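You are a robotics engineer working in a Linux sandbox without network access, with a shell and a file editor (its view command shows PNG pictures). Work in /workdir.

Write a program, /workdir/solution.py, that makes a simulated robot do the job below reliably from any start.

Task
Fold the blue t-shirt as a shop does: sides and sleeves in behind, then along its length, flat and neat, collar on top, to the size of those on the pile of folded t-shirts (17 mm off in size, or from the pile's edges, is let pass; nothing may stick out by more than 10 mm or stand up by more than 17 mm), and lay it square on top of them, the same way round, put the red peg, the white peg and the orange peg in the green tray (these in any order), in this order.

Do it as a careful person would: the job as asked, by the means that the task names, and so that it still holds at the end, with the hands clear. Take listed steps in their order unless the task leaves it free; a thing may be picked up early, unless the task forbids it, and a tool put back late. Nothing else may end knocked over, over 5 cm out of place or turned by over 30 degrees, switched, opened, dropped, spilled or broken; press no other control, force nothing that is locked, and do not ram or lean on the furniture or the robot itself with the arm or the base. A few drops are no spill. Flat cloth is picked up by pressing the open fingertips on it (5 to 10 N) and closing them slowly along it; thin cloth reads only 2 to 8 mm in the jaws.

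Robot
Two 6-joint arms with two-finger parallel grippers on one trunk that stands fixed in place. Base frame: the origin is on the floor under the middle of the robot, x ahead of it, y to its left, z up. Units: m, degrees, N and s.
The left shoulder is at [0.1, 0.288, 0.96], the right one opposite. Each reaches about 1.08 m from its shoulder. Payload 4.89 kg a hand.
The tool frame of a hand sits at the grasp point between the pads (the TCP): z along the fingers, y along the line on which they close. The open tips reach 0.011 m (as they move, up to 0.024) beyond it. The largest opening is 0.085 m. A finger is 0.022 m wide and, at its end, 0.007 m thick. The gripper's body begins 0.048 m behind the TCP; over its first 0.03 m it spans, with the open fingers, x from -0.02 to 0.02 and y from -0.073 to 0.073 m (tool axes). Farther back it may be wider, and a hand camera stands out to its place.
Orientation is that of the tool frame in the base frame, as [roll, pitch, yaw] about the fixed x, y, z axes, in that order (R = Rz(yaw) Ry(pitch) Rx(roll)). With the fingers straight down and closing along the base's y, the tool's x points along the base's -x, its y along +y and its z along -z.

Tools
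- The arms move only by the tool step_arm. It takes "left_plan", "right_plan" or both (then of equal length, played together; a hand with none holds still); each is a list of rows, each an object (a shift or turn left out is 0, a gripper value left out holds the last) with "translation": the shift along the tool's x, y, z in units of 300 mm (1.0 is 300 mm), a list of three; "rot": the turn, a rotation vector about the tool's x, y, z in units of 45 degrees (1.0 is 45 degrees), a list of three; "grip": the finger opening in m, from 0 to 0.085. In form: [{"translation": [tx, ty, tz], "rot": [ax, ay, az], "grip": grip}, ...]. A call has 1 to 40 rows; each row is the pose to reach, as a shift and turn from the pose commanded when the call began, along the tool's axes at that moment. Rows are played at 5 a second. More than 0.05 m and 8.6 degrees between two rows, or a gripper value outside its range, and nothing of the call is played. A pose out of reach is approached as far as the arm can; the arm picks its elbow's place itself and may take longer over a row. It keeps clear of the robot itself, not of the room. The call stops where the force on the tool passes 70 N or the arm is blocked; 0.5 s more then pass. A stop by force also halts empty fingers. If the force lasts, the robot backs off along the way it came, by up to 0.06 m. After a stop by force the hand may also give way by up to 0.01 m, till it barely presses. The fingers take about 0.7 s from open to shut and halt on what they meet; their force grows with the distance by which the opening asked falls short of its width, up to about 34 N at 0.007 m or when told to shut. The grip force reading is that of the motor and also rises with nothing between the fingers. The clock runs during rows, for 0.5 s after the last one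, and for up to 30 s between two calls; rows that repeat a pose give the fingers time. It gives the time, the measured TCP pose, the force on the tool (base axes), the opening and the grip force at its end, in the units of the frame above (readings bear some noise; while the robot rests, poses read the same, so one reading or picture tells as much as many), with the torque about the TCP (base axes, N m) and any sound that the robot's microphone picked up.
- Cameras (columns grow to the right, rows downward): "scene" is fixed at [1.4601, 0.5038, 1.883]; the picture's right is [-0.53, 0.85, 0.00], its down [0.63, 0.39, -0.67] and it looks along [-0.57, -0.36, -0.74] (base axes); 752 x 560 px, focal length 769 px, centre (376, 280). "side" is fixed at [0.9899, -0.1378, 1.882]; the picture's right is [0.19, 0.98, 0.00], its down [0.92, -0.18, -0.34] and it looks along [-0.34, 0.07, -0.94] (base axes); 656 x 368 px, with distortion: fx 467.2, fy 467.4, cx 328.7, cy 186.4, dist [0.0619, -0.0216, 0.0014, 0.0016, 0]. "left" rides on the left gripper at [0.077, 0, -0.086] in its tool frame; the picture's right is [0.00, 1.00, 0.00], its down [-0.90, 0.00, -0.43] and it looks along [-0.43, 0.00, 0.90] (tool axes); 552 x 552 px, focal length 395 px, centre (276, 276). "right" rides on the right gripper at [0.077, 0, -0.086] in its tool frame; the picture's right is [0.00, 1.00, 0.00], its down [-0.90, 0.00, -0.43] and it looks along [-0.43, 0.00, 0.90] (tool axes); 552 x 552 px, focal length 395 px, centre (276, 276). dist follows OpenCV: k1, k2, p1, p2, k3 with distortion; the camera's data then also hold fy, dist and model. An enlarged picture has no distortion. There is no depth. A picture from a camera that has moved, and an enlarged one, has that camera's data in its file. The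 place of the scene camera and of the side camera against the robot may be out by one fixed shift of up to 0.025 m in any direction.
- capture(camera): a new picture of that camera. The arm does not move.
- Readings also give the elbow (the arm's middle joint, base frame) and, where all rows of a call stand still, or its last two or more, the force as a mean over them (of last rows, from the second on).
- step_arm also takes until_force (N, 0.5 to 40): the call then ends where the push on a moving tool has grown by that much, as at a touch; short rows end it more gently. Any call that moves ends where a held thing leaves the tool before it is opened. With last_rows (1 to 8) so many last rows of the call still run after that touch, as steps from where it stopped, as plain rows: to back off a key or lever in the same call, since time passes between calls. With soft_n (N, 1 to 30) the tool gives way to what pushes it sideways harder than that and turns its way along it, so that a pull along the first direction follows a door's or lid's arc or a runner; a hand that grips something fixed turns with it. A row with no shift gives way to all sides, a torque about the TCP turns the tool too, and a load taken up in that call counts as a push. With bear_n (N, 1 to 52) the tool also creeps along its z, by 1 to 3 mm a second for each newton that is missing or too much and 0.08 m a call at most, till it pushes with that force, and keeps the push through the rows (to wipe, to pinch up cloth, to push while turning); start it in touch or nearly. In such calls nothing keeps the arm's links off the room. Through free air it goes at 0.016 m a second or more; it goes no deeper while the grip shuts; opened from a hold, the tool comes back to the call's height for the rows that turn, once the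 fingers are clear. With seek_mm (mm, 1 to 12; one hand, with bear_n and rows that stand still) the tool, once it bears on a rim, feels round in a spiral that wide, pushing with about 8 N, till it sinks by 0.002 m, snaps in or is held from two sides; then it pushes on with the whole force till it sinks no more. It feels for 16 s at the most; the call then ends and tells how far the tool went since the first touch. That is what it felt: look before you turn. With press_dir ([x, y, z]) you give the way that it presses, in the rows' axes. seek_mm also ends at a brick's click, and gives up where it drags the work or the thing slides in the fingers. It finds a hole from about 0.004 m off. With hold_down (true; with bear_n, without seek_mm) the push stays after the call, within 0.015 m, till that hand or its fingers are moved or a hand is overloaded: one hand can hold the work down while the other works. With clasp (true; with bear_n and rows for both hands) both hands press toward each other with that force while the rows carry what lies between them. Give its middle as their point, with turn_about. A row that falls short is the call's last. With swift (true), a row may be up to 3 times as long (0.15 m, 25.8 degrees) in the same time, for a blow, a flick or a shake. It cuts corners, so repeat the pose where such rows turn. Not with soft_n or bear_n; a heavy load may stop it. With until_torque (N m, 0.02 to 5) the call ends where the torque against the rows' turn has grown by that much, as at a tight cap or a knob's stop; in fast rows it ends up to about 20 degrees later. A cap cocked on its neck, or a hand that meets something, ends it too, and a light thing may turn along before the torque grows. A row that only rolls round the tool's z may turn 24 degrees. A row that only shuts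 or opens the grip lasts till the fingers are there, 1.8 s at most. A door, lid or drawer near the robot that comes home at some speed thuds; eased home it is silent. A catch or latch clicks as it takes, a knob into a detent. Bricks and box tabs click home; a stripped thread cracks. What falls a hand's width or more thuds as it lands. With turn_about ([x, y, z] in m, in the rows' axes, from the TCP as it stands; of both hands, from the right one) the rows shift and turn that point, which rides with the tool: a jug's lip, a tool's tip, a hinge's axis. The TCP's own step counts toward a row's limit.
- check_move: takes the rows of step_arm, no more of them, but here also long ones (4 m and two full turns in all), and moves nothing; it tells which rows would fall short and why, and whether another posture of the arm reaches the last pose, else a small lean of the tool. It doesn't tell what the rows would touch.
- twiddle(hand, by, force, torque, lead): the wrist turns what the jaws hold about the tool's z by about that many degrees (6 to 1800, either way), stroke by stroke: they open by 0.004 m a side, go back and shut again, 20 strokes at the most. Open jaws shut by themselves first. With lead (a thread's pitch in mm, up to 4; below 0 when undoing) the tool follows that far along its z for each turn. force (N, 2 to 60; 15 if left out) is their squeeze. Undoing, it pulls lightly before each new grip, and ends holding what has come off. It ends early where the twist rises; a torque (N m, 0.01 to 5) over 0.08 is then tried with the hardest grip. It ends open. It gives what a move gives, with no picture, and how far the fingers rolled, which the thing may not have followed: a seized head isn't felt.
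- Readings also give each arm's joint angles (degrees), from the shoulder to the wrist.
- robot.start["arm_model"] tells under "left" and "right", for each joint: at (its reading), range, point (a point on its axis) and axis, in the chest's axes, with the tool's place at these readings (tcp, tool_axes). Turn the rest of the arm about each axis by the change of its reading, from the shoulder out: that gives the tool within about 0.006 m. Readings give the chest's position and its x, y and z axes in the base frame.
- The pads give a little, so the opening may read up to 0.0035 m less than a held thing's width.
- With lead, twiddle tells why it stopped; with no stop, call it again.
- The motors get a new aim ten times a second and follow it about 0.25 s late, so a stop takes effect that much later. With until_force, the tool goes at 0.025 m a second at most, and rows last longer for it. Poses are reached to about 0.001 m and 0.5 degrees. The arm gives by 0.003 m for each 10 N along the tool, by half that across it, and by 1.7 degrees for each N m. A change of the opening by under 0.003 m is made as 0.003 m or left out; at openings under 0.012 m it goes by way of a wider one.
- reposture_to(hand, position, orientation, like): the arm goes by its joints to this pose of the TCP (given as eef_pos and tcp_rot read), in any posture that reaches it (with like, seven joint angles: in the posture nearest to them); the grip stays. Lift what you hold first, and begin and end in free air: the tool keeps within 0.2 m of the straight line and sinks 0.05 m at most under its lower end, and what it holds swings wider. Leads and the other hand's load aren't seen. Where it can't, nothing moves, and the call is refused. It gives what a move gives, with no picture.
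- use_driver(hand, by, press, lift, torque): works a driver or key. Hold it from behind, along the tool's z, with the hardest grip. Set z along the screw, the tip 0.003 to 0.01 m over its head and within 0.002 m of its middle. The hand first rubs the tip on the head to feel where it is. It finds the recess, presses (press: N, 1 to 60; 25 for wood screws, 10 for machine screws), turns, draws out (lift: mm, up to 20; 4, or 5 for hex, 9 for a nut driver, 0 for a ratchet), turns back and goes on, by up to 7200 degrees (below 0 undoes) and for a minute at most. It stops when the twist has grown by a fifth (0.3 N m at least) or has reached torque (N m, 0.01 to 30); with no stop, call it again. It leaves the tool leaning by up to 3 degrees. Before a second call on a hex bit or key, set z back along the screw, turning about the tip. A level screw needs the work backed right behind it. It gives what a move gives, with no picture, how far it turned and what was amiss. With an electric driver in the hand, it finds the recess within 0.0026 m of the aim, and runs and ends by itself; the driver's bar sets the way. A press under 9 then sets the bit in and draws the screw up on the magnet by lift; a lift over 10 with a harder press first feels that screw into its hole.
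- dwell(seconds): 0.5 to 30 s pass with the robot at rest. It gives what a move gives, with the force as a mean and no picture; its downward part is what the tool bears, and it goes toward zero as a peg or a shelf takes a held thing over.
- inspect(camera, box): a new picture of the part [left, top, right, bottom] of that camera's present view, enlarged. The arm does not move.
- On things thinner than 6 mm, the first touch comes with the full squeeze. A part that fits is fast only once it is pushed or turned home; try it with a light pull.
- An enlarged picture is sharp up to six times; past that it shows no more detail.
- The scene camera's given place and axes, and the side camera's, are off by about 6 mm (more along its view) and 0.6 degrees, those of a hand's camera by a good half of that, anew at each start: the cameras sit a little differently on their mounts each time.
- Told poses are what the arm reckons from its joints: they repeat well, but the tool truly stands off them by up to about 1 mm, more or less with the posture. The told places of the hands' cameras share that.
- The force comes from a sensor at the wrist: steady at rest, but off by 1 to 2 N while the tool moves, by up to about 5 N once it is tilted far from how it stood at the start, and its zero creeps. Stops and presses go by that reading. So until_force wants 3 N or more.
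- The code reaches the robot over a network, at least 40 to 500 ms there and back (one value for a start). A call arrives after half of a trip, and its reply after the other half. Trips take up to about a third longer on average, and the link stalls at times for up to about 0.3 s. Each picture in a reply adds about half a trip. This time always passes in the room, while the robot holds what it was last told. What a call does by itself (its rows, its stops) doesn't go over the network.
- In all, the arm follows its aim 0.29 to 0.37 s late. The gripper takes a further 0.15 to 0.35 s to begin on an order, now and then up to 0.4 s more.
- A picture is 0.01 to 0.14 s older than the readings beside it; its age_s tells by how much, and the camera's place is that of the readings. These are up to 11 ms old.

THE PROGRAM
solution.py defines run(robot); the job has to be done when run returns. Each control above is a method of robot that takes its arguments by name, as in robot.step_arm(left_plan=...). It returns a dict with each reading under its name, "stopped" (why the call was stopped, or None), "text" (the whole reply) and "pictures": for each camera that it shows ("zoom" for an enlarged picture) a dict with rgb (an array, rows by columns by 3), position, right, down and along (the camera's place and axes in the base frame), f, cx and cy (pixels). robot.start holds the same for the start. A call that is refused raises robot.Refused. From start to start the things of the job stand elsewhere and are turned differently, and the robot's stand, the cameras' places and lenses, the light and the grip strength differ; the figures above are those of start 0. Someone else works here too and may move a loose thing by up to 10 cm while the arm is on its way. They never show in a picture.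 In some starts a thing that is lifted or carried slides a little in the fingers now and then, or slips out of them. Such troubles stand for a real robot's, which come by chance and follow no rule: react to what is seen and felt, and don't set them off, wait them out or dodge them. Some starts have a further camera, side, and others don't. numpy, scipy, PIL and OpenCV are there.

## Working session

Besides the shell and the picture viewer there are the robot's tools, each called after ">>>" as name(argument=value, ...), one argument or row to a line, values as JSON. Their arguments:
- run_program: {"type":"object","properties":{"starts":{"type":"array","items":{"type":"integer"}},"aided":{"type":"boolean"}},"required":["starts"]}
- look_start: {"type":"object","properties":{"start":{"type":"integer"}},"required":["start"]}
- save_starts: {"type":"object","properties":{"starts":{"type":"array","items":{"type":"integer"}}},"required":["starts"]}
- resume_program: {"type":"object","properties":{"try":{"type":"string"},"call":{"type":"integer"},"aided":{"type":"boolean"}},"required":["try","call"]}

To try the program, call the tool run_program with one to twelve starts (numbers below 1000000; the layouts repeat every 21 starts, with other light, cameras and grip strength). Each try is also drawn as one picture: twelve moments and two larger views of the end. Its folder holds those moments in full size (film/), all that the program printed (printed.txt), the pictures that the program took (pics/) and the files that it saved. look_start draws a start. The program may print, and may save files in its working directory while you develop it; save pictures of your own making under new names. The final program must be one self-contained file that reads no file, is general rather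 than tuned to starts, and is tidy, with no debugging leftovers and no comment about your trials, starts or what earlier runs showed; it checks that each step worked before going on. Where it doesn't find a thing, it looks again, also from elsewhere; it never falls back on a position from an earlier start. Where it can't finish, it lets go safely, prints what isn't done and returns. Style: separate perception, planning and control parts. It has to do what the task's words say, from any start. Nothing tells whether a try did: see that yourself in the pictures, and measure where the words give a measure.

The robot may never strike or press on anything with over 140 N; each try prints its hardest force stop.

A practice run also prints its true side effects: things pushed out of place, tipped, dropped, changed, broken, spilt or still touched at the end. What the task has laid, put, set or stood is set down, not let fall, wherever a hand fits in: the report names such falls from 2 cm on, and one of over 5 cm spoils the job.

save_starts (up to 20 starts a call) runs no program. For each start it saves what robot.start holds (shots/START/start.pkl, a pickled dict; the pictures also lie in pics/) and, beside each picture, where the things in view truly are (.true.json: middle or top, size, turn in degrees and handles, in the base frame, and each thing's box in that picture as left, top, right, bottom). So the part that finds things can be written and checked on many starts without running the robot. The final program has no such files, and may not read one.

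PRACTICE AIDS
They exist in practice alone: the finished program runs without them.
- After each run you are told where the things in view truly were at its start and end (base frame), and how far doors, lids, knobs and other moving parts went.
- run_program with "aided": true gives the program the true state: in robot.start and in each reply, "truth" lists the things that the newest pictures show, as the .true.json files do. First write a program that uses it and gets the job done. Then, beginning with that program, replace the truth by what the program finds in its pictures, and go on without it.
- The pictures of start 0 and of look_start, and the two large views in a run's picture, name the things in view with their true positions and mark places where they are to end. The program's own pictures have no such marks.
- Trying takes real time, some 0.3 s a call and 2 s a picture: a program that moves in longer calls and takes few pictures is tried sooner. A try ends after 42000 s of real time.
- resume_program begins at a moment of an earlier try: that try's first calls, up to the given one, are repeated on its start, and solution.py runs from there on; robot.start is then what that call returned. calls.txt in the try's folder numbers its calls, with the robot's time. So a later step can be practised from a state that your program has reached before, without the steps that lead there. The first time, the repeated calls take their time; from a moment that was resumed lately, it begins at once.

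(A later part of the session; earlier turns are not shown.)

```bash
cd /workdir; wc -l src/*.py dev/*.py; cat build.sh
```

```text
   140 src/a_geo.py
   386 src/b_see.py
   110 src/c_plan.py
   105 src/d_arm.py
   173 src/e_table.py
   264 src/f_shirt.py
   135 dev/a_geo.py
    92 dev/b2_things.py
   174 dev/b_see.py
    85 dev/c_arm.py
     9 dev/e10.py
    17 dev/e11.py
   145 dev/e7.py
    55 dev/e8.py
    52 dev/e9.py
    29 dev/fake.py
    15 dev/fake7.py
    13 dev/fake8.py
     3 dev/lay.py
   138 dev/lib10.py
   139 dev/lib7.py
    15 dev/mont.py
    29 dev/ortho.py
    16 dev/pl.py
    15 dev/t_basket.py
    26 dev/t_fit.py
    17 dev/t_pile.py
    21 dev/t_scene.py
    19 dev/tl.py
    18 dev/x1.py
    61 dev/x2.py
    39 dev/z_dev.py
  2555 total
#!/bin/bash
# build.sh dev/xN.py
cd /workdir; cat src/*.py dev/z_dev.py "$@" > solution.py; python -m py_compile solution.py
```

```bash
cd /workdir; cat src/a_geo.py src/b_see.py
```

```text
"""Folds a t-shirt onto a pile of folded ones and puts three pegs into a tray."""
import cv2
import numpy as np
from scipy import interpolate, ndimage, optimize
from scipy.spatial.transform import Rotation


class Trouble(Exception):
    """A step did not work."""


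# ---------------------------------------------------------------------------
# Geometry and arm model
#
# A pose is [x, y, z, yaw, lean_x, lean_y], placed at the ends of the pads.  At
# yaw 0 and no lean the fingers point down and close along y, with the camera
# towards the robot.  The lean is the level direction in which the fingers are
# swung, times the angle.
# ---------------------------------------------------------------------------

HANDS = ("left", "right")
OTHER = {"left": "right", "right": "left"}
SIDE = {"left": 1, "right": -1}
SHOULDER = {hand: np.array([0.06, 0.42 * SIDE[hand], 0.96]) for hand in HANDS}
PAD_END = 0.02
WRIST_OFFSET, WRIST_LINK, TOOL_LENGTH, ARM_LENGTH = 0.134, 0.1, 0.242 + PAD_END, 0.812
CAMERA_PLACE = np.array([0.077, 0.0, -0.086 - PAD_END])
SIGHT_PITCH = 12
DOWN = np.diag([-1.0, 1.0, -1.0])


def wrap(angle, period=360):
    return (angle + period / 2) % period - period / 2


def unit(angle):
    return np.array([np.cos(np.radians(angle)), np.sin(np.radians(angle))])


def heading(vector):
    return np.degrees(np.arctan2(vector[1], vector[0]))


def norm(vector):
    return float(np.linalg.norm(vector))


def turned(vector):
    """The rotation matrix of a rotation vector in degrees."""
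    return cv2.Rodrigues(np.radians(np.asarray(vector, float)))[0]


def angle_between(first, second):
    return np.degrees(np.arccos(np.clip((np.sum(first * second) - 1) / 2, -1, 1)))


def pose(xy, z, yaw, lean=(0, 0)):
    return np.array([xy[0], xy[1], z, yaw, lean[0], lean[1]], float)


def shifted(q, xy=(0, 0), z=0.0):
    return q + pose(xy, z, 0)


def axes(q):
    return turned([q[5], -q[4], 0]) @ turned([0, 0, q[3]]) @ DOWN


def tcp(q):
    return q[:3] - PAD_END * axes(q)[:, 2]


def pose_from_axes(place, matrix, yaw_near):
    fingers = matrix[:, 2]
    lean = np.degrees(np.arccos(np.clip(-fingers[2], -1, 1))) * unit(heading(fingers))
    upright = turned([-lean[1], lean[0], 0]) @ matrix @ DOWN
    return pose(place, place[2], yaw_near + wrap(heading(upright[:, 0]) - yaw_near), lean)


def outward(hand, point):
    return heading(np.asarray(point[:2]) - SHOULDER[hand][:2])


def reachable(hand, q, margin=0.0):
    matrix = axes(q)
    wrist = q[:3] - TOOL_LENGTH * matrix[:, 2] - SHOULDER[hand]
    offset = -SIDE[hand] * WRIST_OFFSET
    pan = np.arctan2(wrist[1], wrist[0]) - np.arcsin(np.clip(offset / norm(wrist[:2]), -1, 1))
    normal = np.array([-np.sin(pan), np.cos(pan), 0])
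    link = np.cross(matrix[:, 2], normal)
    bend = norm(link)
    link /= bend
    roll = np.degrees(np.arctan2(matrix[:, 1] @ link, -matrix[:, 0] @ link))
    stretch = norm(wrist - WRIST_LINK * link - offset * normal)
    return 0.25 < stretch < ARM_LENGTH - margin and abs(roll) < 172 and bend > 0.34


def within_reach(hand, q):
    """The pose, leant outward as far as the arm needs to get there, or else drawn in."""
    away = unit(outward(hand, q))
    needed = 70 * away - q[4:]

    def eased(share):
        return q + pose(-0.2 * max(share - 1, 0) * away, 0, 0, min(share, 1) * needed)

    if reachable(hand, q):
        return q
    low, high = 0.0, next((share for share in np.arange(0.1, 2, 0.1) if reachable(hand, eased(share))), 0.0)
    for _ in range(5):
        middle = (low + high) / 2
        low, high = (low, middle) if reachable(hand, eased(middle)) else (middle, high)
    return eased(high)


def tip_length(opening):
    """How far the fingertips reach beyond the TCP."""
    return np.interp(opening, [0, 0.012, 0.025, 0.04, 0.055, 0.07, 0.085],
                     [0.0237, 0.0242, 0.0237, 0.0223, 0.0198, 0.0159, 0.0108])


def tips_at(xy, z, yaw, lean=(0, 0), opening=0.0):
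    """The pose with the middle of the fingertips over xy and their lowest edge at z."""
    q = pose(xy, z, yaw, lean)
    matrix = axes(q)
    q[:3] -= (tip_length(opening) - PAD_END) * matrix[:, 2]
    q[2] += 0.011 * abs(matrix[2, 0]) + (opening / 2 + 0.007) * abs(matrix[2, 1])
    return q


def look_pose(hand, target, distance, yaw):
    """The pose from which the camera sees the target clear of the fingers, as steeply as the arm allows."""
    away = unit(outward(hand, target))
    for angle in range(0, 60, 2):
        swing = turned(angle * np.array([away[1], -away[0], 0]))
        matrix = swing @ axes(pose((0, 0), 0, yaw, -SIGHT_PITCH * unit(yaw)))
        place = np.asarray(target) + distance * swing[:, 2] - matrix @ CAMERA_PLACE
        q = pose_from_axes(place, matrix, yaw)
        if reachable(hand, q, 0.01):
            break
    return q


# ---------------------------------------------------------------------------
# Perception: pictures and outlines
# ---------------------------------------------------------------------------

WOOD_TINT = np.array([0.22, -0.65])


class View:
    """A hand camera's picture with its place in the base frame."""

    def __init__(self, picture, gains=1.0):
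        self.rgb = np.clip(picture["rgb"] * gains, 0, 255).astype(np.uint8)
        self.place = np.array(picture["position"])
        self.axes = np.array([picture["right"], picture["down"], picture["along"]])
        self.focal = picture["f"]
        self.centre = np.array([picture["cx"], picture["cy"]])

    def project(self, points):
        local = (np.asarray(points) - self.place) @ self.axes.T
        return self.centre + self.focal * local[..., :2] / np.maximum(local[..., 2:], 1e-6)

    def pixels(self):
        return np.dstack(np.indices(self.rgb.shape[:2])[::-1])

    def rays(self, pixels):
        flat = (np.asarray(pixels, float) - self.centre) / self.focal
        return np.concatenate([flat, np.ones_like(flat[..., :1])], -1) @ self.axes

    def on_plane(self, pixels, z):
        rays = self.rays(pixels)
        return (self.place + rays * (z - self.place[2]) / rays[..., 2:])[..., :2]

    def clear(self):
        """The pixels that the open fingers leave free."""
        across, down = np.moveaxis((self.pixels() - self.centre) / self.focal, -1, 0)
        return ~((np.abs(across) > 0.3) & (down > 0.12)) & (down < 0.66)


class Plan:
    """Views redrawn from above on a level plane; rows run along x, columns along y."""

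    def __init__(self, views, centre, z, half=0.36, step=0.002):
        self.z, self.step = z, step
        self.corner = np.asarray(centre[:2]) - half
        shape = tuple((2 * np.ones(2) * half / step).astype(int))
        self.xy = self.corner + step * np.moveaxis(np.indices(shape), 0, -1)
        self.rgb, nearest = np.zeros(shape + (3,), np.uint8), np.full(shape, np.inf)
        for view in views:
            pixels = view.project(np.dstack([self.xy, np.full(shape, z)])).clip(-9, 9999).astype(np.float32)
            seen = cv2.remap(view.clear().astype(np.uint8), pixels, None, cv2.INTER_NEAREST) > 0
            distance = np.where(seen, np.linalg.norm(self.xy - view.place[:2], axis=-1), np.inf)
            better = distance < nearest
            self.rgb[better] = cv2.remap(view.rgb, pixels, None, cv2.INTER_LINEAR,
                                         borderMode=cv2.BORDER_REPLICATE)[better]
            nearest[better] = distance[better]
        self.seen = np.isfinite(nearest)

    def sample(self, layer, points):
        cells = (np.asarray(points) - self.corner) / self.step
        return ndimage.map_coordinates(layer.astype(np.float32), np.moveaxis(cells, -1, 0), order=1, mode="nearest")

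    def distance(self, mask):
        """Signed distance from the mask's outline, positive outside."""
        outside, inside = ndimage.distance_transform_edt(~mask), ndimage.distance_transform_edt(mask)
        return self.step * np.where(mask, 0.5 - inside, outside - 0.5)

    def area(self, mask):
        return mask.sum() * self.step ** 2

    def tidied(self, mask, operation, radius):
        width = 2 * max(1, round(radius / self.step)) + 1
        disc = cv2.getStructuringElement(cv2.MORPH_ELLIPSE, (width, width))
        return cv2.morphologyEx(mask.astype(np.uint8), operation, disc) > 0


def channels(rgb):
    return np.moveaxis(cv2.GaussianBlur(rgb, (0, 0), 0.7).astype(np.float32), -1, 0)


def tints(rgb):
    """Redness and blueness against green, measured from those of wood, and the brightness; all logarithms."""
    red, green, blue = np.log(channels(rgb) + 2)
    return red - green - WOOD_TINT[0], blue - green - WOOD_TINT[1], green


def white_balance(pictures):
    """The gains that give the table top its usual tint in the pictures of one camera."""
    samples = np.vstack([np.dstack(tints(picture["rgb"])[:2])[::4, ::4].reshape(-1, 2) for picture in pictures])
    cast = np.zeros(2)
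    for width in (0.2, 0.15, 0.12, 0.1, 0.08, 0.08, 0.08):
        weights = np.exp(-np.sum(((samples - cast) / width) ** 2, axis=1)) + 1e-12
        cast = weights @ samples / weights.sum()
    return np.exp([-cast[0], 0, -cast[1]])


def largest(mask):
    labels, count = ndimage.label(mask)
    if count == 0:
        return mask
    return labels == 1 + np.argmax(np.bincount(labels.ravel())[1:])


def is_blue(rgb):
    red, green, blue = channels(rgb)
    return (blue > 1.25 * red + 4) & (blue > 1.03 * green + 2)


def colour_mask(plan, colour):
    redness, blueness, light = tints(plan.rgb)
    wood = plan.seen & (np.hypot(redness, blueness) < 0.15)
    light = light - np.median(light[wood] if wood.any() else light)
    return plan.seen & {
        "wood": (np.abs(redness) < 0.15) & (redness + blueness < 0.14) & (blueness > -0.4) & (light > -1.2),
        "red": (redness > 0.55) & (blueness > -0.3),
        "green": (redness < -0.3) & (blueness < 0.5),
        "orange": (redness > 0.22) & (blueness < -0.2) & (redness - blueness > 0.65) & (light > -1),
        "white": (blueness > 0.3) & (np.abs(redness + 0.18) < 0.2) & (light > -0.1)}[colour]


class Frame:
    """Axes on the table: an origin, the heading of `down`, and the side to which `across` points."""

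    def __init__(self, origin, angle, side=1):
        self.origin, self.angle, self.side = np.asarray(origin[:2], float), angle, side
        self.down, self.across = unit(angle), side * unit(angle + 90)

    def place(self, points):
        return self.origin + np.asarray(points) @ np.array([self.across, self.down])

    def local(self, points):
        return (np.asarray(points) - self.origin) @ np.array([self.across, self.down]).T


class Box(Frame):
    """A rectangle lying level: its middle, the heading of its length, and [width, length]."""

    def __init__(self, centre, angle, size):
        super().__init__(centre, angle)
        self.size = np.asarray(size, float)

    @classmethod
    def around(cls, points):
        centre, size, angle = cv2.minAreaRect(np.float32(points) * 1000)
        angle += 90 * (size[1] > size[0])
        return cls(np.array(centre) / 1000, wrap(angle, 180), np.sort(size) / 1000)

    def moved(self, centre, angle=None):
        return Box(centre, self.angle if angle is None else angle, self.size)

    def corners(self):
        return self.place(np.array([[1, -1], [1, 1], [-1, 1], [-1, -1]]) * self.size / 2)

    def gap(self, points):
        """How far points lie outside; negative inside."""
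        beyond = np.abs(self.local(points)) - self.size / 2
        return np.linalg.norm(np.maximum(beyond, 0), axis=-1) + np.minimum(beyond.max(-1), 0)

    def low(self):
        return self.corners().min(0)

    def high(self):
        return self.corners().max(0)


def outline(corners, side=1, spacing=0.006):
    """Points along a line of corners, with their outward normals; side -1 mirrors them."""
    points, normals = [], []
    for start, end in zip(np.array(corners[:-1]), np.array(corners[1:])):
        count = max(1, round(norm(end - start) / spacing))
        along = (end - start) / norm(end - start)
        points += [start + (end - start) * (k + 0.5) / count for k in range(count)]
        normals += [(along[1], -along[0])] * count
    return np.hstack([points, normals]) * [side, 1, side, 1]


def mirrored(half):
    return np.vstack([outline(half), outline(half, -1)])


def match_outline(plan, layer, model, sides, angles, margin):
    """The frame in which the layer is most raised just inside the model outline, and by how much."""
    nearest_seen = ndimage.distance_transform_edt(~plan.seen, return_distances=False, return_indices=True)
    coarse = cv2.GaussianBlur(layer.astype(np.float32)[tuple(nearest_seen)], (0, 0), margin / 2 / plan.step)[::2, ::2]
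    step, middle = 2 * plan.step, model[:, :2].mean(0)
    radius = int((np.linalg.norm(model[:, :2] - middle, axis=1).max() + margin) / step) + 2
    best = (None, -np.inf)
    for side in sides:
        for angle in angles:
            frame = Frame((0, 0), angle, side)
            kernel = np.zeros((2 * radius + 1,) * 2, np.float32)
            for sign in (1, -1):
                cells = frame.place(model[:, :2] - middle - sign * margin * model[:, 2:]) / step
                np.add.at(kernel, tuple(np.round(cells).astype(int).T + radius), sign / len(model))
            score = cv2.filter2D(coarse, -1, kernel, borderType=cv2.BORDER_REPLICATE)
            cell = np.array(np.unravel_index(np.argmax(score), score.shape))
            if score.max() > best[1]:
                best = (Frame(plan.corner + step * cell - frame.place(middle), angle, side), score.max())
    return best


def fit_outline(plan, mask, model, sides=(1,), angles=range(0, 360, 4)):
    """The frame in which the model outline best follows the mask's, and the share of it that does."""
    frame, distance = match_outline(plan, mask, model, sides, angles, 0.008)[0], plan.distance(mask)

    def adjusted(change):
        return Frame(frame.origin + change[:2], frame.angle + 300 * change[2], frame.side)

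    def misses(change):
        return plan.sample(distance, adjusted(change - 1).place(model[:, :2]))

    change = optimize.least_squares(misses, np.ones(3), loss="cauchy", f_scale=0.004, x_scale=0.01, diff_step=5e-4).x
    return adjusted(change - 1), float(np.mean(np.abs(misses(change)) < 0.008))


# ---------------------------------------------------------------------------
# Perception: the table and the rigid things on it
# ---------------------------------------------------------------------------

PEG_SIZE, PEG_HEIGHT = (0.019, 0.096), 0.016
TRAY_SIZE, TRAY_HEIGHT = (0.11, 0.15), 0.035
PILE_SIZE, PILE_HEIGHT = (0.189, 0.229), 0.042
BASKET_SIZE, BASKET_HEIGHT = (0.24, 0.29), 0.07


def find_table(plan):
    """The table top, whose edges run along x and y."""
    wood = colour_mask(plan, "wood") - 0.35 * plan.seen - 0.05
    spans = [slice(None), slice(None)]
    for axis in (1, 0, 1, 0):
        sums = np.r_[0, np.cumsum(np.moveaxis(wood, axis, 0)[:, spans[1 - axis]].sum(1))]
        end = np.argmax(sums - np.minimum.accumulate(sums))
        spans[axis] = slice(np.argmin(sums[:end + 1]), end)
    low, high = (plan.corner + plan.step * (np.array([getattr(span, end) for span in spans]) - 0.5)
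                 for end in ("start", "stop"))
    return Box((low + high) / 2, 90, high - low)


def find_patch(plan, mask):
    """The middle of the mask's largest patch, or None if it is no more than a speck."""
    mask = largest(plan.tidied(plan.tidied(mask, cv2.MORPH_OPEN, 0.004), cv2.MORPH_CLOSE, 0.02))
    return plan.xy[mask].mean(0) if plan.area(mask) > 0.006 else None


def find_box(plan, mask, size, slack):
    """The patch of the mask that is nearest to a rectangle of that size, and how far off it is in slacks."""
    labels, _ = ndimage.label(ndimage.binary_fill_holes(mask))
    best = (None, 1.0)
    for label in 1 + np.flatnonzero(np.bincount(labels.ravel())[1:] * plan.step ** 2 > 0.3 * np.prod(size)):
        box = Box.around(plan.xy[labels == label])
        miss = norm((box.size - size) / slack)
        if miss < best[1]:
            best = (box, miss)
    return best


def find_tray(plan, allowed):
    return find_box(plan, plan.tidied(colour_mask(plan, "green") & allowed, cv2.MORPH_CLOSE, 0.005), TRAY_SIZE, 0.04)


def find_peg(plan, allowed, colour):
    mask = plan.tidied(colour_mask(plan, colour) & allowed, cv2.MORPH_CLOSE, 0.004)
    return find_box(plan, plan.tidied(mask, cv2.MORPH_OPEN, 0.002), PEG_SIZE, np.array([0.016, 0.03]))


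def folded_half(width, length):
    """Half the outline of a folded t-shirt, from its neck."""
    return [(0, 0.013), (0.052, 0), (width / 2, 0.016), (width / 2, length), (0, length)]


def find_pile(plan, allowed, topped=False):
    """The pile, with or without the blue t-shirt on it; the box's `down` points away from the collar."""
    mask = (colour_mask(plan, "red") | topped & is_blue(plan.rgb)) & allowed
    mask = ndimage.binary_fill_holes(largest(plan.tidied(mask, cv2.MORPH_CLOSE, 0.004)))
    if plan.area(mask) < 0.4 * np.prod(PILE_SIZE):
        return None, 1.0
    frame, share = fit_outline(plan, mask, mirrored(folded_half(0.178, 0.216)))
    box = Box(frame.place([0, 0.103]), frame.angle % 360, PILE_SIZE)
    return (box if share > 0.6 else None), 1 - share


def find_basket(plan, allowed):
    """The basket, which is redder and rougher than the table."""
    redness, _, light = tints(plan.rgb)
    blur = 0.003 / plan.step
    roughness = ndimage.gaussian_filter(np.abs(light - ndimage.gaussian_filter(light, blur)), blur)
    wicker = (np.clip(redness, 0, 0.15) + np.clip(3 * roughness, 0, 0.15)) * allowed
    width, length = BASKET_SIZE
    half = [(0, 0), (width / 2 - 0.015, 0), (width / 2, 0.015), (width / 2, length - 0.015),
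            (width / 2 - 0.015, length), (0, length)]
    frame, contrast = match_outline(plan, wicker, mirrored(half), (1,), range(-90, 90, 2), 0.006)
    return (Box(frame.place([0, length / 2]), frame.angle, BASKET_SIZE) if contrast > 0.07 else None), 1 - contrast


# ---------------------------------------------------------------------------
# Perception: the t-shirt
# ---------------------------------------------------------------------------

class Cut:
    """The outline of one half of the t-shirt as (across, down) from the middle of its top."""
    NECK = np.array([0.0, 0.015])
    COLLAR = np.array([0.055, 0.0])
    SHOULDER = np.array([0.132, 0.045])
    CUFF_TOP = np.array([0.245, 0.115])
    CUFF_LOW = np.array([0.19, 0.195])
    ARMPIT = np.array([0.155, 0.178])
    HEM = np.array([0.155, 0.42])
    HEM_MIDDLE = np.array([0.0, 0.42])
    HALF = [NECK, COLLAR, SHOULDER, CUFF_TOP, CUFF_LOW, ARMPIT, HEM, HEM_MIDDLE]


DIAGONAL = np.vstack([outline(Cut.HALF[:6] + [(Cut.ARMPIT + Cut.HEM) / 2]), outline(Cut.HALF[:3], -1)])
SPREAD = np.vstack([outline(Cut.HALF), outline(Cut.HALF[:2] + [(0.09, 0.02)], -1),
                    outline([(0.09, Cut.HEM[1]), Cut.HEM_MIDDLE], -1)])


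class Cloth:
    """The t-shirt as it lies in a plan."""

    def __init__(self, plan):
        self.plan, self.frame, self.share = plan, None, 0.0
        self.blue = plan.tidied(is_blue(plan.rgb) & plan.seen, cv2.MORPH_OPEN, 0.002)
        self.mask = ndimage.binary_fill_holes(largest(self.blue))
        self.points = plan.xy[self.mask]

    def fit(self, model, sides=(1, -1), angles=range(0, 360, 4)):
        self.frame, self.share = fit_outline(self.plan, self.mask, model, sides, angles)
        log('   fit', self.frame.origin, round(self.frame.angle, 1), self.frame.side, round(self.share, 2))  #dev
        return self.share

    def tip(self, direction):
        """The end of the cloth that reaches farthest that way, and the heading from it into the cloth."""
        reach = self.points @ direction
        distance = np.linalg.norm(self.points - self.points[np.argmax(reach)], axis=1)
        end = self.points[(reach > reach.max() - 0.004) & (distance < 0.015)].mean(0)
        near = self.points[np.linalg.norm(self.points - end, axis=1) < 0.035]
        return end, heading(near.mean(0) - end)

    def edge(self, through, direction, width=0.012):
        """Where a line leaves the cloth; all in the fitted frame."""
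        direction = np.asarray(direction) / norm(direction)
        local = self.frame.local(self.points) - through
        band = local[np.abs(local @ [direction[1], -direction[0]]) < width] @ direction
        if len(band) < 20:
            raise Trouble("the t-shirt does not lie as expected")
        return through + direction * (np.sort(band)[-int(width / self.plan.step)] + self.plan.step / 2)

    def shows_print(self):
        inner = self.plan.tidied(self.mask, cv2.MORPH_ERODE, 0.01)
        light = self.plan.rgb.max(-1)
        printed = inner & ~self.blue & (light > 0.7 * np.median(light[self.mask]))
        return self.plan.area(self.plan.tidied(printed, cv2.MORPH_OPEN, 0.002)) > 0.0005


def hanging_mask(view):
    """The t-shirt in a view from the side, where it may be too dark to look blue."""
    red, green, blue = channels(view.rgb)
    dark = (green < 0.45 * np.percentile(green, 75)) & (blue > 1.08 * red) & (blue > green)
    mask = (is_blue(view.rgb) | dark) & view.clear()
    return ndimage.binary_fill_holes(largest(ndimage.binary_opening(mask, iterations=2)))


def lowest_in_view(view, axis):
    """The lowest point of the hanging t-shirt, taken to lie in the upright plane through the axis; or None."""
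    rays = view.rays(view.pixels()[hanging_mask(view)])
    normal = np.r_[axis - view.place[:2], 0]
    points = view.place + rays * (normal @ normal / np.maximum(rays @ normal, 1e-4))[:, None]
    points = points[np.linalg.norm(points[:, :2] - axis, axis=1) < 0.2]
    return points[np.argsort(points[:, 2])[:20]].mean(0) if len(points) > 200 else None


def lowest_in_views(views, near):
    """The point to pinch just above the hanging t-shirt's lowest tip, carved from several views; or None."""
    span = np.arange(-0.12, 0.12, 0.004)
    points = near + np.stack(np.meshgrid(span, span, span[10:-10]), -1).reshape(-1, 3)
    for view in views:
        mask = np.pad(ndimage.binary_dilation(hanging_mask(view), iterations=3), 1)
        pixels = np.clip(np.round(view.project(points)).astype(int) + 1, 0, np.array(mask.shape[::-1]) - 1)
        points = points[mask[pixels[:, 1], pixels[:, 0]]]
    if len(points) < 50:
        return None
    tip = points[np.argsort(points[:, 2])[:4]].mean(0)
    offsets = points - tip
    above = points[(np.abs(offsets[:, 2] - 0.018) < 0.005) & (np.linalg.norm(offsets[:, :2], axis=1) < 0.03)]
    return above.mean(0) if len(above) else None
```

```bash
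cd /workdir; cat src/c_plan.py src/d_arm.py src/e_table.py
```

```text
# ---------------------------------------------------------------------------
# Planning
# ---------------------------------------------------------------------------

OPEN = 0.085


def rest_pose(hand):
    return pose([0.48, 0.55 * SIDE[hand]], 1.05, 20 * SIDE[hand])


def level_pose(hand, xy, z, yaw, opening, least=0, spare=0):
    """Both fingertips on one level, leaning along the yaw as little as the reach allows; None if out of reach.

    The lean is less where it brings the camera down, unless there is room to spare under it.
    """
    sign = np.sign(least) or np.sign(unit(yaw) @ unit(outward(hand, xy)))
    for tilt in range(abs(least), (27 if sign > 0 else 37) + spare, 2):
        q = tips_at(xy, z, yaw, sign * tilt * unit(yaw), opening)
        if reachable(hand, q, 0.004) and reachable(hand, shifted(q, z=0.03), 0.001):
            return q
    return None


def pinch_pose(hand, xy, z, closing, yaw_near, opening, least=0):
    """The pose that closes along a heading, or as nearly so as the reach allows."""
    for off in sorted(range(-90, 90, 5), key=abs):
        q = level_pose(hand, xy, z, yaw_near + wrap(closing + off - 90 - yaw_near, 180), opening, least)
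        if q is not None:
            if off: log('   pinch off', hand, off)  #dev
            return q
    raise Trouble("a part of the t-shirt lies out of reach")


def hang_pose(hand, point, lean=None):
    """A hand that points away from its shoulder, the flatter the higher it is."""
    away = outward(hand, point)
    return pose(point, point[2], away, (lean or np.interp(point[2], [0.9, 1.35], [30, 70])) * unit(away))


def side_look_pose(hand, target, turn):
    """A view of a hanging tip from a little above, so that the table is behind it."""
    away = outward(hand, target) - SIDE[hand] * turn
    q = pose((0, 0), 0, away, (66 - SIGHT_PITCH) * unit(away))
    q[:3] = target - 0.28 * np.r_[np.sin(np.radians(66)) * unit(away), -np.cos(np.radians(66))] - axes(q) @ CAMERA_PLACE
    return q


def pair(x, y, z, half, lean, edgewise):
    """Both hands side by side, holding a sheet that hangs across the robot; edgewise, their pads lie in it."""
    poses = {}
    for hand in HANDS:
        across = y + SIDE[hand] * half
        point = np.array([min(x, SHOULDER[hand][0] + np.sqrt(1.06 ** 2 - (across - SHOULDER[hand][1]) ** 2)), across, z])
        poses[hand] = pose(point, z, 90 * SIDE[hand], (lean, 0)) if edgewise else hang_pose(hand, point, lean)
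    return poses


def through(*stations):
    return {hand: [station[hand] for station in stations] for hand in stations[0]}


def by_side(points):
    return dict(zip(HANDS, sorted(points, key=lambda point: -point[1])))


def transfer_poses(hand, start, goal, z, opening):
    """Upright poses that take a rod from one box to another, with the least roll of the wrist; None if too far."""
    yaws = [outward(hand, box.origin) + wrap(box.angle - outward(hand, box.origin), 180) for box in (start, goal)]
    poses = [tips_at(box.origin, z, yaw, opening=opening) for box, yaw in zip((start, goal), yaws)]
    return poses if all(reachable(hand, shifted(q, z=0.07), 0.004) and reachable(hand, q, 0.004) for q in poses) else None


def blended(boxes, spacing=0.04):
    """Boxes at short steps along a route of boxes."""
    route = [boxes[0]]
    for goal in boxes[1:]:
        start = route[-1]
        way, turn = goal.origin - start.origin, wrap(goal.angle - start.angle)
        count = int(max(norm(way) / spacing, abs(turn) / 10)) + 1
        route += [start.moved(start.origin + way * k / count, start.angle + turn * k / count)
                  for k in range(1, count + 1)]
    return route


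def drag_poses(hand, boxes, z, yaw):
    """Poses of open fingertips that ride on the middle of a box along its route; None if out of reach."""
    route = blended(boxes)
    poses = [level_pose(hand, box.origin, z, yaw + box.angle - route[0].angle, OPEN) for box in route]
    return None if any(q is None for q in poses) else poses


def push_poses(hand, start, goal, direction, reach, z, lean, spare, lead=0.025):
    """Poses of open fingertips that steer a box to its goal by a face `reach` behind its middle; None if too far.

    The box moves the way it is pushed, `direction` from its own heading, so its route is a smooth curve.
    """
    length = norm(goal.origin - start.origin)
    first, last = (length * unit(box.angle + direction) for box in (start, goal))
    shares = np.linspace(0, 1, int(length / 0.03) + 3)
    curve = interpolate.CubicHermiteSpline([0, 1], [start.origin, goal.origin], [first, last])
    steps = [(curve(0) - lead * first / length, heading(first))]
    steps += [(curve(share), heading(first) + wrap(heading(curve(share, 1)) - heading(first))) for share in shares]
    flip = 180 * round((outward(hand, start.origin) - (steps[0][1] + steps[-1][1]) / 2) / 180)
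    sign = 1 if flip % 360 == 0 else -1
    poses = [level_pose(hand, middle - (reach + 0.011) * unit(angle), z, angle + flip, OPEN, sign * lean, spare)
             for middle, angle in steps]
    return None if any(q is None for q in poses) else poses


# ---------------------------------------------------------------------------
# Control
# ---------------------------------------------------------------------------

CREEP, SLOW, STEADY, QUICK = (0.005, 2), (0.02, 5), (0.045, 8), (0.09, 20)
ARM_GIVE = 0.0003


class Arms:
    """Both arms with their cameras, moved through waypoints; a pace is the most metres and degrees in a row."""

    def __init__(self, robot):
        self.robot, self.reply = robot, robot.start
        self.q = {hand: self.measured(hand, outward(hand, robot.start[hand + "_eef_pos"])) for hand in HANDS}
        self.gains = {hand: 1.0 for hand in HANDS}

    def measured(self, hand, yaw_near):
        matrix = Rotation.from_euler("xyz", self.reply[hand + "_tcp_rot"], degrees=True).as_matrix()
        return pose_from_axes(self.reply[hand + "_eef_pos"] + PAD_END * matrix[:, 2], matrix, yaw_near)

    def opening(self, hand):
        return self.reply[hand + "_gripper_width"]

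    def force(self, hand):
        return np.array(self.reply[hand + "_wrist_force"])

    def picture(self, hand):
        return self.robot.capture(camera=hand)["pictures"][hand]

    def look(self, hand):
        return View(self.picture(hand), self.gains[hand])

    def play(self, tracks, grip=None, **options):
        """Plays one pose a row for each hand; tells whether the rows ran to their end."""
        for first in range(0, len(next(iter(tracks.values()))), 40):
            rows = {hand: track[first:first + 40] for hand, track in tracks.items()}
            plans = {hand + "_plan": self.plan(hand, rows[hand], (grip or {}).get(hand)) for hand in rows}
            try:
                self.reply = self.robot.step_arm(**plans, **options)
            except self.robot.Refused as refusal:
                raise Trouble(f"a move was refused: {refusal}") from refusal
            reached = {hand: self.measured(hand, (rows[hand][-1][3] + self.q[hand][3]) / 2) for hand in rows}
            complete = not self.reply["stopped"] and all(
                norm(q[:3] - rows[hand][-1][:3]) < 0.02 and angle_between(axes(q), axes(rows[hand][-1])) < 6
                for hand, q in reached.items())
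            for hand in rows:
                self.q[hand] = np.array(rows[hand][-1]) if complete and "bear_n" not in options else reached[hand]
            if not complete:
                return False
        return True

    def plan(self, hand, track, opening):
        start, matrix = tcp(self.q[hand]), axes(self.q[hand])
        return [{"translation": (matrix.T @ (tcp(q) - start) / 0.3).tolist(),
                 "rot": (Rotation.from_matrix(matrix.T @ axes(q)).as_rotvec(degrees=True) / 45).tolist(),
                 **({} if opening is None else {"grip": float(opening)})} for q in track]

    def move(self, ways, pace=QUICK, grip=None, gentle=False, rest=0, **options):
        """Moves each named hand through its waypoints, all in step; tells whether they got there."""
        tracks, cost = {}, 1e-4
        for hand, way in ways.items():
            corners = np.vstack([self.q[hand], way])
            where = np.linspace(0, len(corners) - 1, 10 * len(corners) - 9)
            dense = np.stack([np.interp(where, np.arange(len(corners)), column) for column in corners.T], 1)
            track = np.array([dense[0]] + [within_reach(hand, q) for q in dense[1:]])
            matrices = [axes(q) for q in track]
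            turns = [angle_between(*pair) for pair in zip(matrices[:-1], matrices[1:])]
            steps = np.linalg.norm(np.diff([tcp(q) for q in track], axis=0), axis=1)
            tracks[hand], cost = track, np.maximum(cost, np.maximum(steps / pace[0], np.array(turns) / pace[1]))
        progress = np.r_[0, np.cumsum(cost)]
        count = int(np.ceil(progress[-1] * (1.7 if gentle else 1)))
        share = np.arange(1, count + 1) / count
        if gentle:
            share -= 0.7 * np.sin(2 * np.pi * share) / (2 * np.pi)
        share = np.r_[share, np.ones(rest)] * progress[-1]
        if pace[0] > STEADY[0]:
            options["swift"] = True
        return self.play({hand: np.stack([np.interp(share, progress, column) for column in track.T], 1)
                          for hand, track in tracks.items()}, grip, **options)

    def travel(self, goals, clear, grip=None, pace=QUICK):
        """Goes to the goals by way of the height `clear` or above."""
        ways = {hand: [shifted(q, z=max(clear - q[2], 0)) for q in (self.q[hand], goal)] + [goal]
                for hand, goal in goals.items()}
        if not self.move(ways, pace, grip):
            raise Trouble(f"an arm was stopped on its way: {self.reply['stopped']}")

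    def grip(self, openings):
        self.play({hand: [self.q[hand]] for hand in openings}, openings)

    def lower(self, goals, force=10):
        """Goes slowly to the goals; tells whether nothing was in the way."""
        return self.move(goals, SLOW, until_force=force)

    def lift(self, hands, height, grip=None):
        self.move({hand: shifted(self.q[hand], z=height) for hand in hands}, STEADY, grip)

    def feel_height(self, hand, depth):
        """Lowers the hand till it touches; gives the height of its pose at the first touch."""
        free = self.force(hand)[2]
        if self.move({hand: shifted(self.q[hand], z=-depth)}, (0.003, 2), until_force=4):
            raise Trouble("no surface was felt")
        return self.measured(hand, 0)[2] + 0.3 * ARM_GIVE * (self.force(hand)[2] - free)


# ---------------------------------------------------------------------------
# The job: the table and its rigid things
# ---------------------------------------------------------------------------

PEG_COLOURS = ("red", "white", "orange")
USUAL_TABLE_HEIGHT = 0.74


class Table:
    """What stands on the table, and the moves that shift it."""

    def __init__(self, arms):
        self.arms, self.z = arms, USUAL_TABLE_HEIGHT
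        pictures = self.scan(0.72)
        arms.gains = {hand: white_balance(pictures[hand]) for hand in HANDS}
        views = [View(picture, arms.gains[hand]) for hand in HANDS for picture in pictures[hand]]
        self.top = find_table(self.overview(views))
        self.edge = self.top.low()[0]
        self.tray = self.search(views, find_tray, TRAY_HEIGHT)
        self.pegs = {colour: self.search(views, find_peg, PEG_HEIGHT, colour) for colour in PEG_COLOURS}
        plan = self.overview(views)
        allowed = self.top.gap(plan.xy) < 0
        self.shirt = find_patch(plan, is_blue(plan.rgb) & allowed)
        self.basket = self.locate("the basket", self.shirt, find_basket, BASKET_HEIGHT)
        self.pile = self.locate("the pile", find_patch(plan, colour_mask(plan, "red") & allowed), find_pile, PILE_HEIGHT)

    def scan(self, x):
        pictures = {hand: [] for hand in HANDS}
        for y in (0.4, 0.0, -0.4):
            self.arms.travel({hand: pose([x, y + 0.4 * SIDE[hand]], 1.2, 0, (-10, 0)) for hand in HANDS}, 1.0,
                             dict.fromkeys(HANDS, OPEN))
            for hand in HANDS:
                self.arms.robot.tag = 'scan'  #dev
                pictures[hand].append(self.arms.picture(hand))
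        return pictures

    def overview(self, views):
        return Plan(views, (0.93, 0), self.z, np.array([0.5, 1.3]), 0.003)

    def search(self, views, finder, height, *details):
        """The best find in any of the views."""
        z = self.z + height - 0.004
        plans = [Plan([view], view.on_plane(view.centre, z), z, 0.45) for view in views]
        return min((finder(plan, self.top.gap(plan.xy) < 0, *details) for plan in plans), key=lambda found: found[1])[0]

    def nearer_hand(self, xy):
        return "left" if xy[1] > 0 else "right"

    def send(self, goals, grip=None):
        """Sends the named hands to their goals over the table; a hand without one makes room."""
        self.arms.travel({hand: goals.get(hand, rest_pose(hand)) for hand in HANDS}, self.z + 0.16, grip)

    def view(self, hand, xy, z, distance, yaw=0):
        self.send({hand: look_pose(hand, [*xy, z], distance, yaw)}, {hand: OPEN})
        return self.arms.look(hand)

    def locate(self, name, xy, finder, height, *details, hand=None, distance=0.42):
        """Finds a thing where it is expected, or else from farther off and from other sides."""
        z, hand = self.z + height - 0.004, hand or self.nearer_hand(xy)
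        self.arms.robot.tag = name.replace(' ', '_')  #dev
        for farther, yaw, half in ((0, 0, 0.26), (0.12, 50, 0.36), (0.12, -50, 0.36)):
            plan = Plan([self.view(hand, xy, z, distance + farther, yaw)], xy, z, half, 0.0015)
            box = finder(plan, self.top.gap(plan.xy) < 0, *details)[0]
            if box:
                log('   found', name, box.origin, round(box.angle, 1))  #dev
                return box
        raise Trouble(f"{name} was not found")

    def free_spot(self, wanted):
        """The place near the wanted one that is clear of everything."""
        spots = np.array([[self.edge + x, wanted + y] for x in (0.08, 0.14) for y in np.arange(-0.3, 0.31, 0.03)])
        room = np.min([box.gap(spots) for box in (self.tray, self.pile, self.basket, *self.pegs.values())], axis=0)
        room = np.minimum(room, -self.top.gap(spots) + 0.04)
        return spots[np.argmax(np.minimum(room, 0.11) - 0.05 * np.abs(spots[:, 1] - wanted))]

    def feel_top(self):
        spot = self.free_spot(0.0)
        hand = self.nearer_hand(spot)
        start = tips_at(spot, self.z + 0.04, 0, opening=0.04)
        self.send({hand: start}, {hand: 0.04})
        self.z += 0.04 + self.arms.feel_height(hand, 0.08) - start[2]
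        log('table z', self.z, hand)  #dev

    def see_peg(self, colour, hand):
        self.pegs[colour] = self.locate(f"the {colour} peg", self.pegs[colour].origin, find_peg, PEG_HEIGHT, colour,
                                        hand=hand, distance=0.28)
        return self.pegs[colour]

    def move_peg(self, colour, goal, floor=0.0):
        """Takes a peg to its goal, by way of a place that both hands reach if need be."""
        for _ in range(8):
            hand = next(hand for hand in ("right", "left")
                        if hand == "left" or transfer_poses(hand, self.pegs[colour], goal, self.z, 0.04))
            peg = self.see_peg(colour, hand)
            if norm(peg.origin - goal.origin) < 0.02:
                return
            if self.clear_of_basket(hand, peg):
                continue
            direct = transfer_poses(hand, peg, goal, self.z + 0.003, 0.04)
            poses = direct or transfer_poses(hand, peg, peg.moved(self.free_spot(0.0), 0), self.z + 0.003, 0.04)
            if poses and self.carry_peg(hand, poses[0], shifted(poses[1], z=floor if direct else 0)):
                self.pegs[colour] = peg.moved(poses[1][:2], poses[1][3])
        raise Trouble(f"the {colour} peg could not be moved")

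    def clear_of_basket(self, hand, peg):
        """Slides a peg away from the basket if the hand would not fit between them; tells whether it had to."""
        gaps = self.basket.gap(peg.place([[0.07, 0.02], [0.07, -0.02], [-0.07, 0.02], [-0.07, -0.02]]))
        if gaps.min() > 0:
            return False
        self.pegs[next(c for c, box in self.pegs.items() if box is peg)] = goal = peg.moved(
            peg.place([(gaps.min() - 0.01) * (1 if np.argmin(gaps) < 2 else -1), 0]))
        away = heading(goal.origin - peg.origin)
        yaw = outward(hand, peg.origin) + wrap(away - outward(hand, peg.origin), 180)
        self.slide(hand, [tips_at(box.origin, self.z + PEG_HEIGHT, yaw, opening=0.04) for box in (peg, goal)], 0.04, 4)
        return True

    def carry_peg(self, hand, start, goal):
        arms = self.arms
        self.send({hand: shifted(start, z=0.035)}, {hand: 0.04})
        if arms.lower({hand: start}):
            arms.grip({hand: 0.012})
            arms.lift([hand], 0.045)
            if arms.opening(hand) > 0.0145:
                arms.move({hand: [shifted(start, z=0.045), np.r_[goal[:2], start[2] + 0.045, goal[3:]]]}, STEADY)
                arms.lower({hand: shifted(goal, z=-0.002)}, 4)
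                arms.grip({hand: 0.026})
                arms.lift([hand], 0.05)
                return True
        arms.lift([hand], 0.03)
        return False

    def see_pile(self, topped=False):
        self.pile = self.locate("the pile", self.pile.origin, find_pile, PILE_HEIGHT + 0.008 * topped, topped,
                                hand="right", distance=0.36)
        return self.pile

    def see_basket(self):
        self.basket = self.locate("the basket", self.basket.origin, find_basket, BASKET_HEIGHT, hand="left")
        return self.basket

    def slide(self, hand, poses, opening, force):
        """Presses the open fingertips on a flat thing and takes it along through the poses."""
        self.send({hand: shifted(poses[0], z=0.04)}, {hand: opening})
        self.arms.move({hand: shifted(poses[0], z=-0.02)}, SLOW, until_force=3)
        sunk = self.arms.q[hand][2] - poses[0][2] - force * ARM_GIVE
        self.arms.move({hand: [shifted(q, z=sunk) for q in [poses[0]] + poses]}, (0.015, 5), bear_n=force)
        self.arms.lift([hand], 0.05)

    def drag(self, hand, boxes, height, force):
        middle = outward(hand, boxes[0].origin) - wrap(boxes[-1].angle - boxes[0].angle) / 2
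        options = (drag_poses(hand, boxes, self.z + height, middle + turn) for turn in (0, 20, -20, 40, -40, 60, -60))
        poses = next((poses for poses in options if poses), None)
        if not poses:
            raise Trouble("a thing lies out of reach")
        self.slide(hand, poses, OPEN, force)

    def push(self, start, goal, direction, height, lean=0, inside=False):
        """Pushes a box by one face with the open fingertips."""
        reach = abs(start.size @ [np.sin(np.radians(direction)), np.cos(np.radians(direction))]) / 2
        reach = -(reach - 0.025) if inside else reach
        for hand in sorted(HANDS, key=lambda hand: -SIDE[hand] * (start.origin[1] + goal.origin[1])):
            poses = push_poses(hand, start, goal, direction, reach, self.z + height, lean, 14 * (height > 0.03))
            if poses:
                break
        else:
            raise Trouble("a thing lies out of reach")
        self.send({hand: np.r_[poses[0][:2], self.z + 0.1, poses[0][3:]]}, {hand: OPEN})
        if self.arms.lower({hand: poses[0]}):
            self.arms.move({hand: poses[1:]}, SLOW)
            self.arms.move({hand: shifted(poses[-1], -0.012 * unit(goal.angle + direction))}, SLOW)
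        self.arms.lift([hand], 0.08)
```

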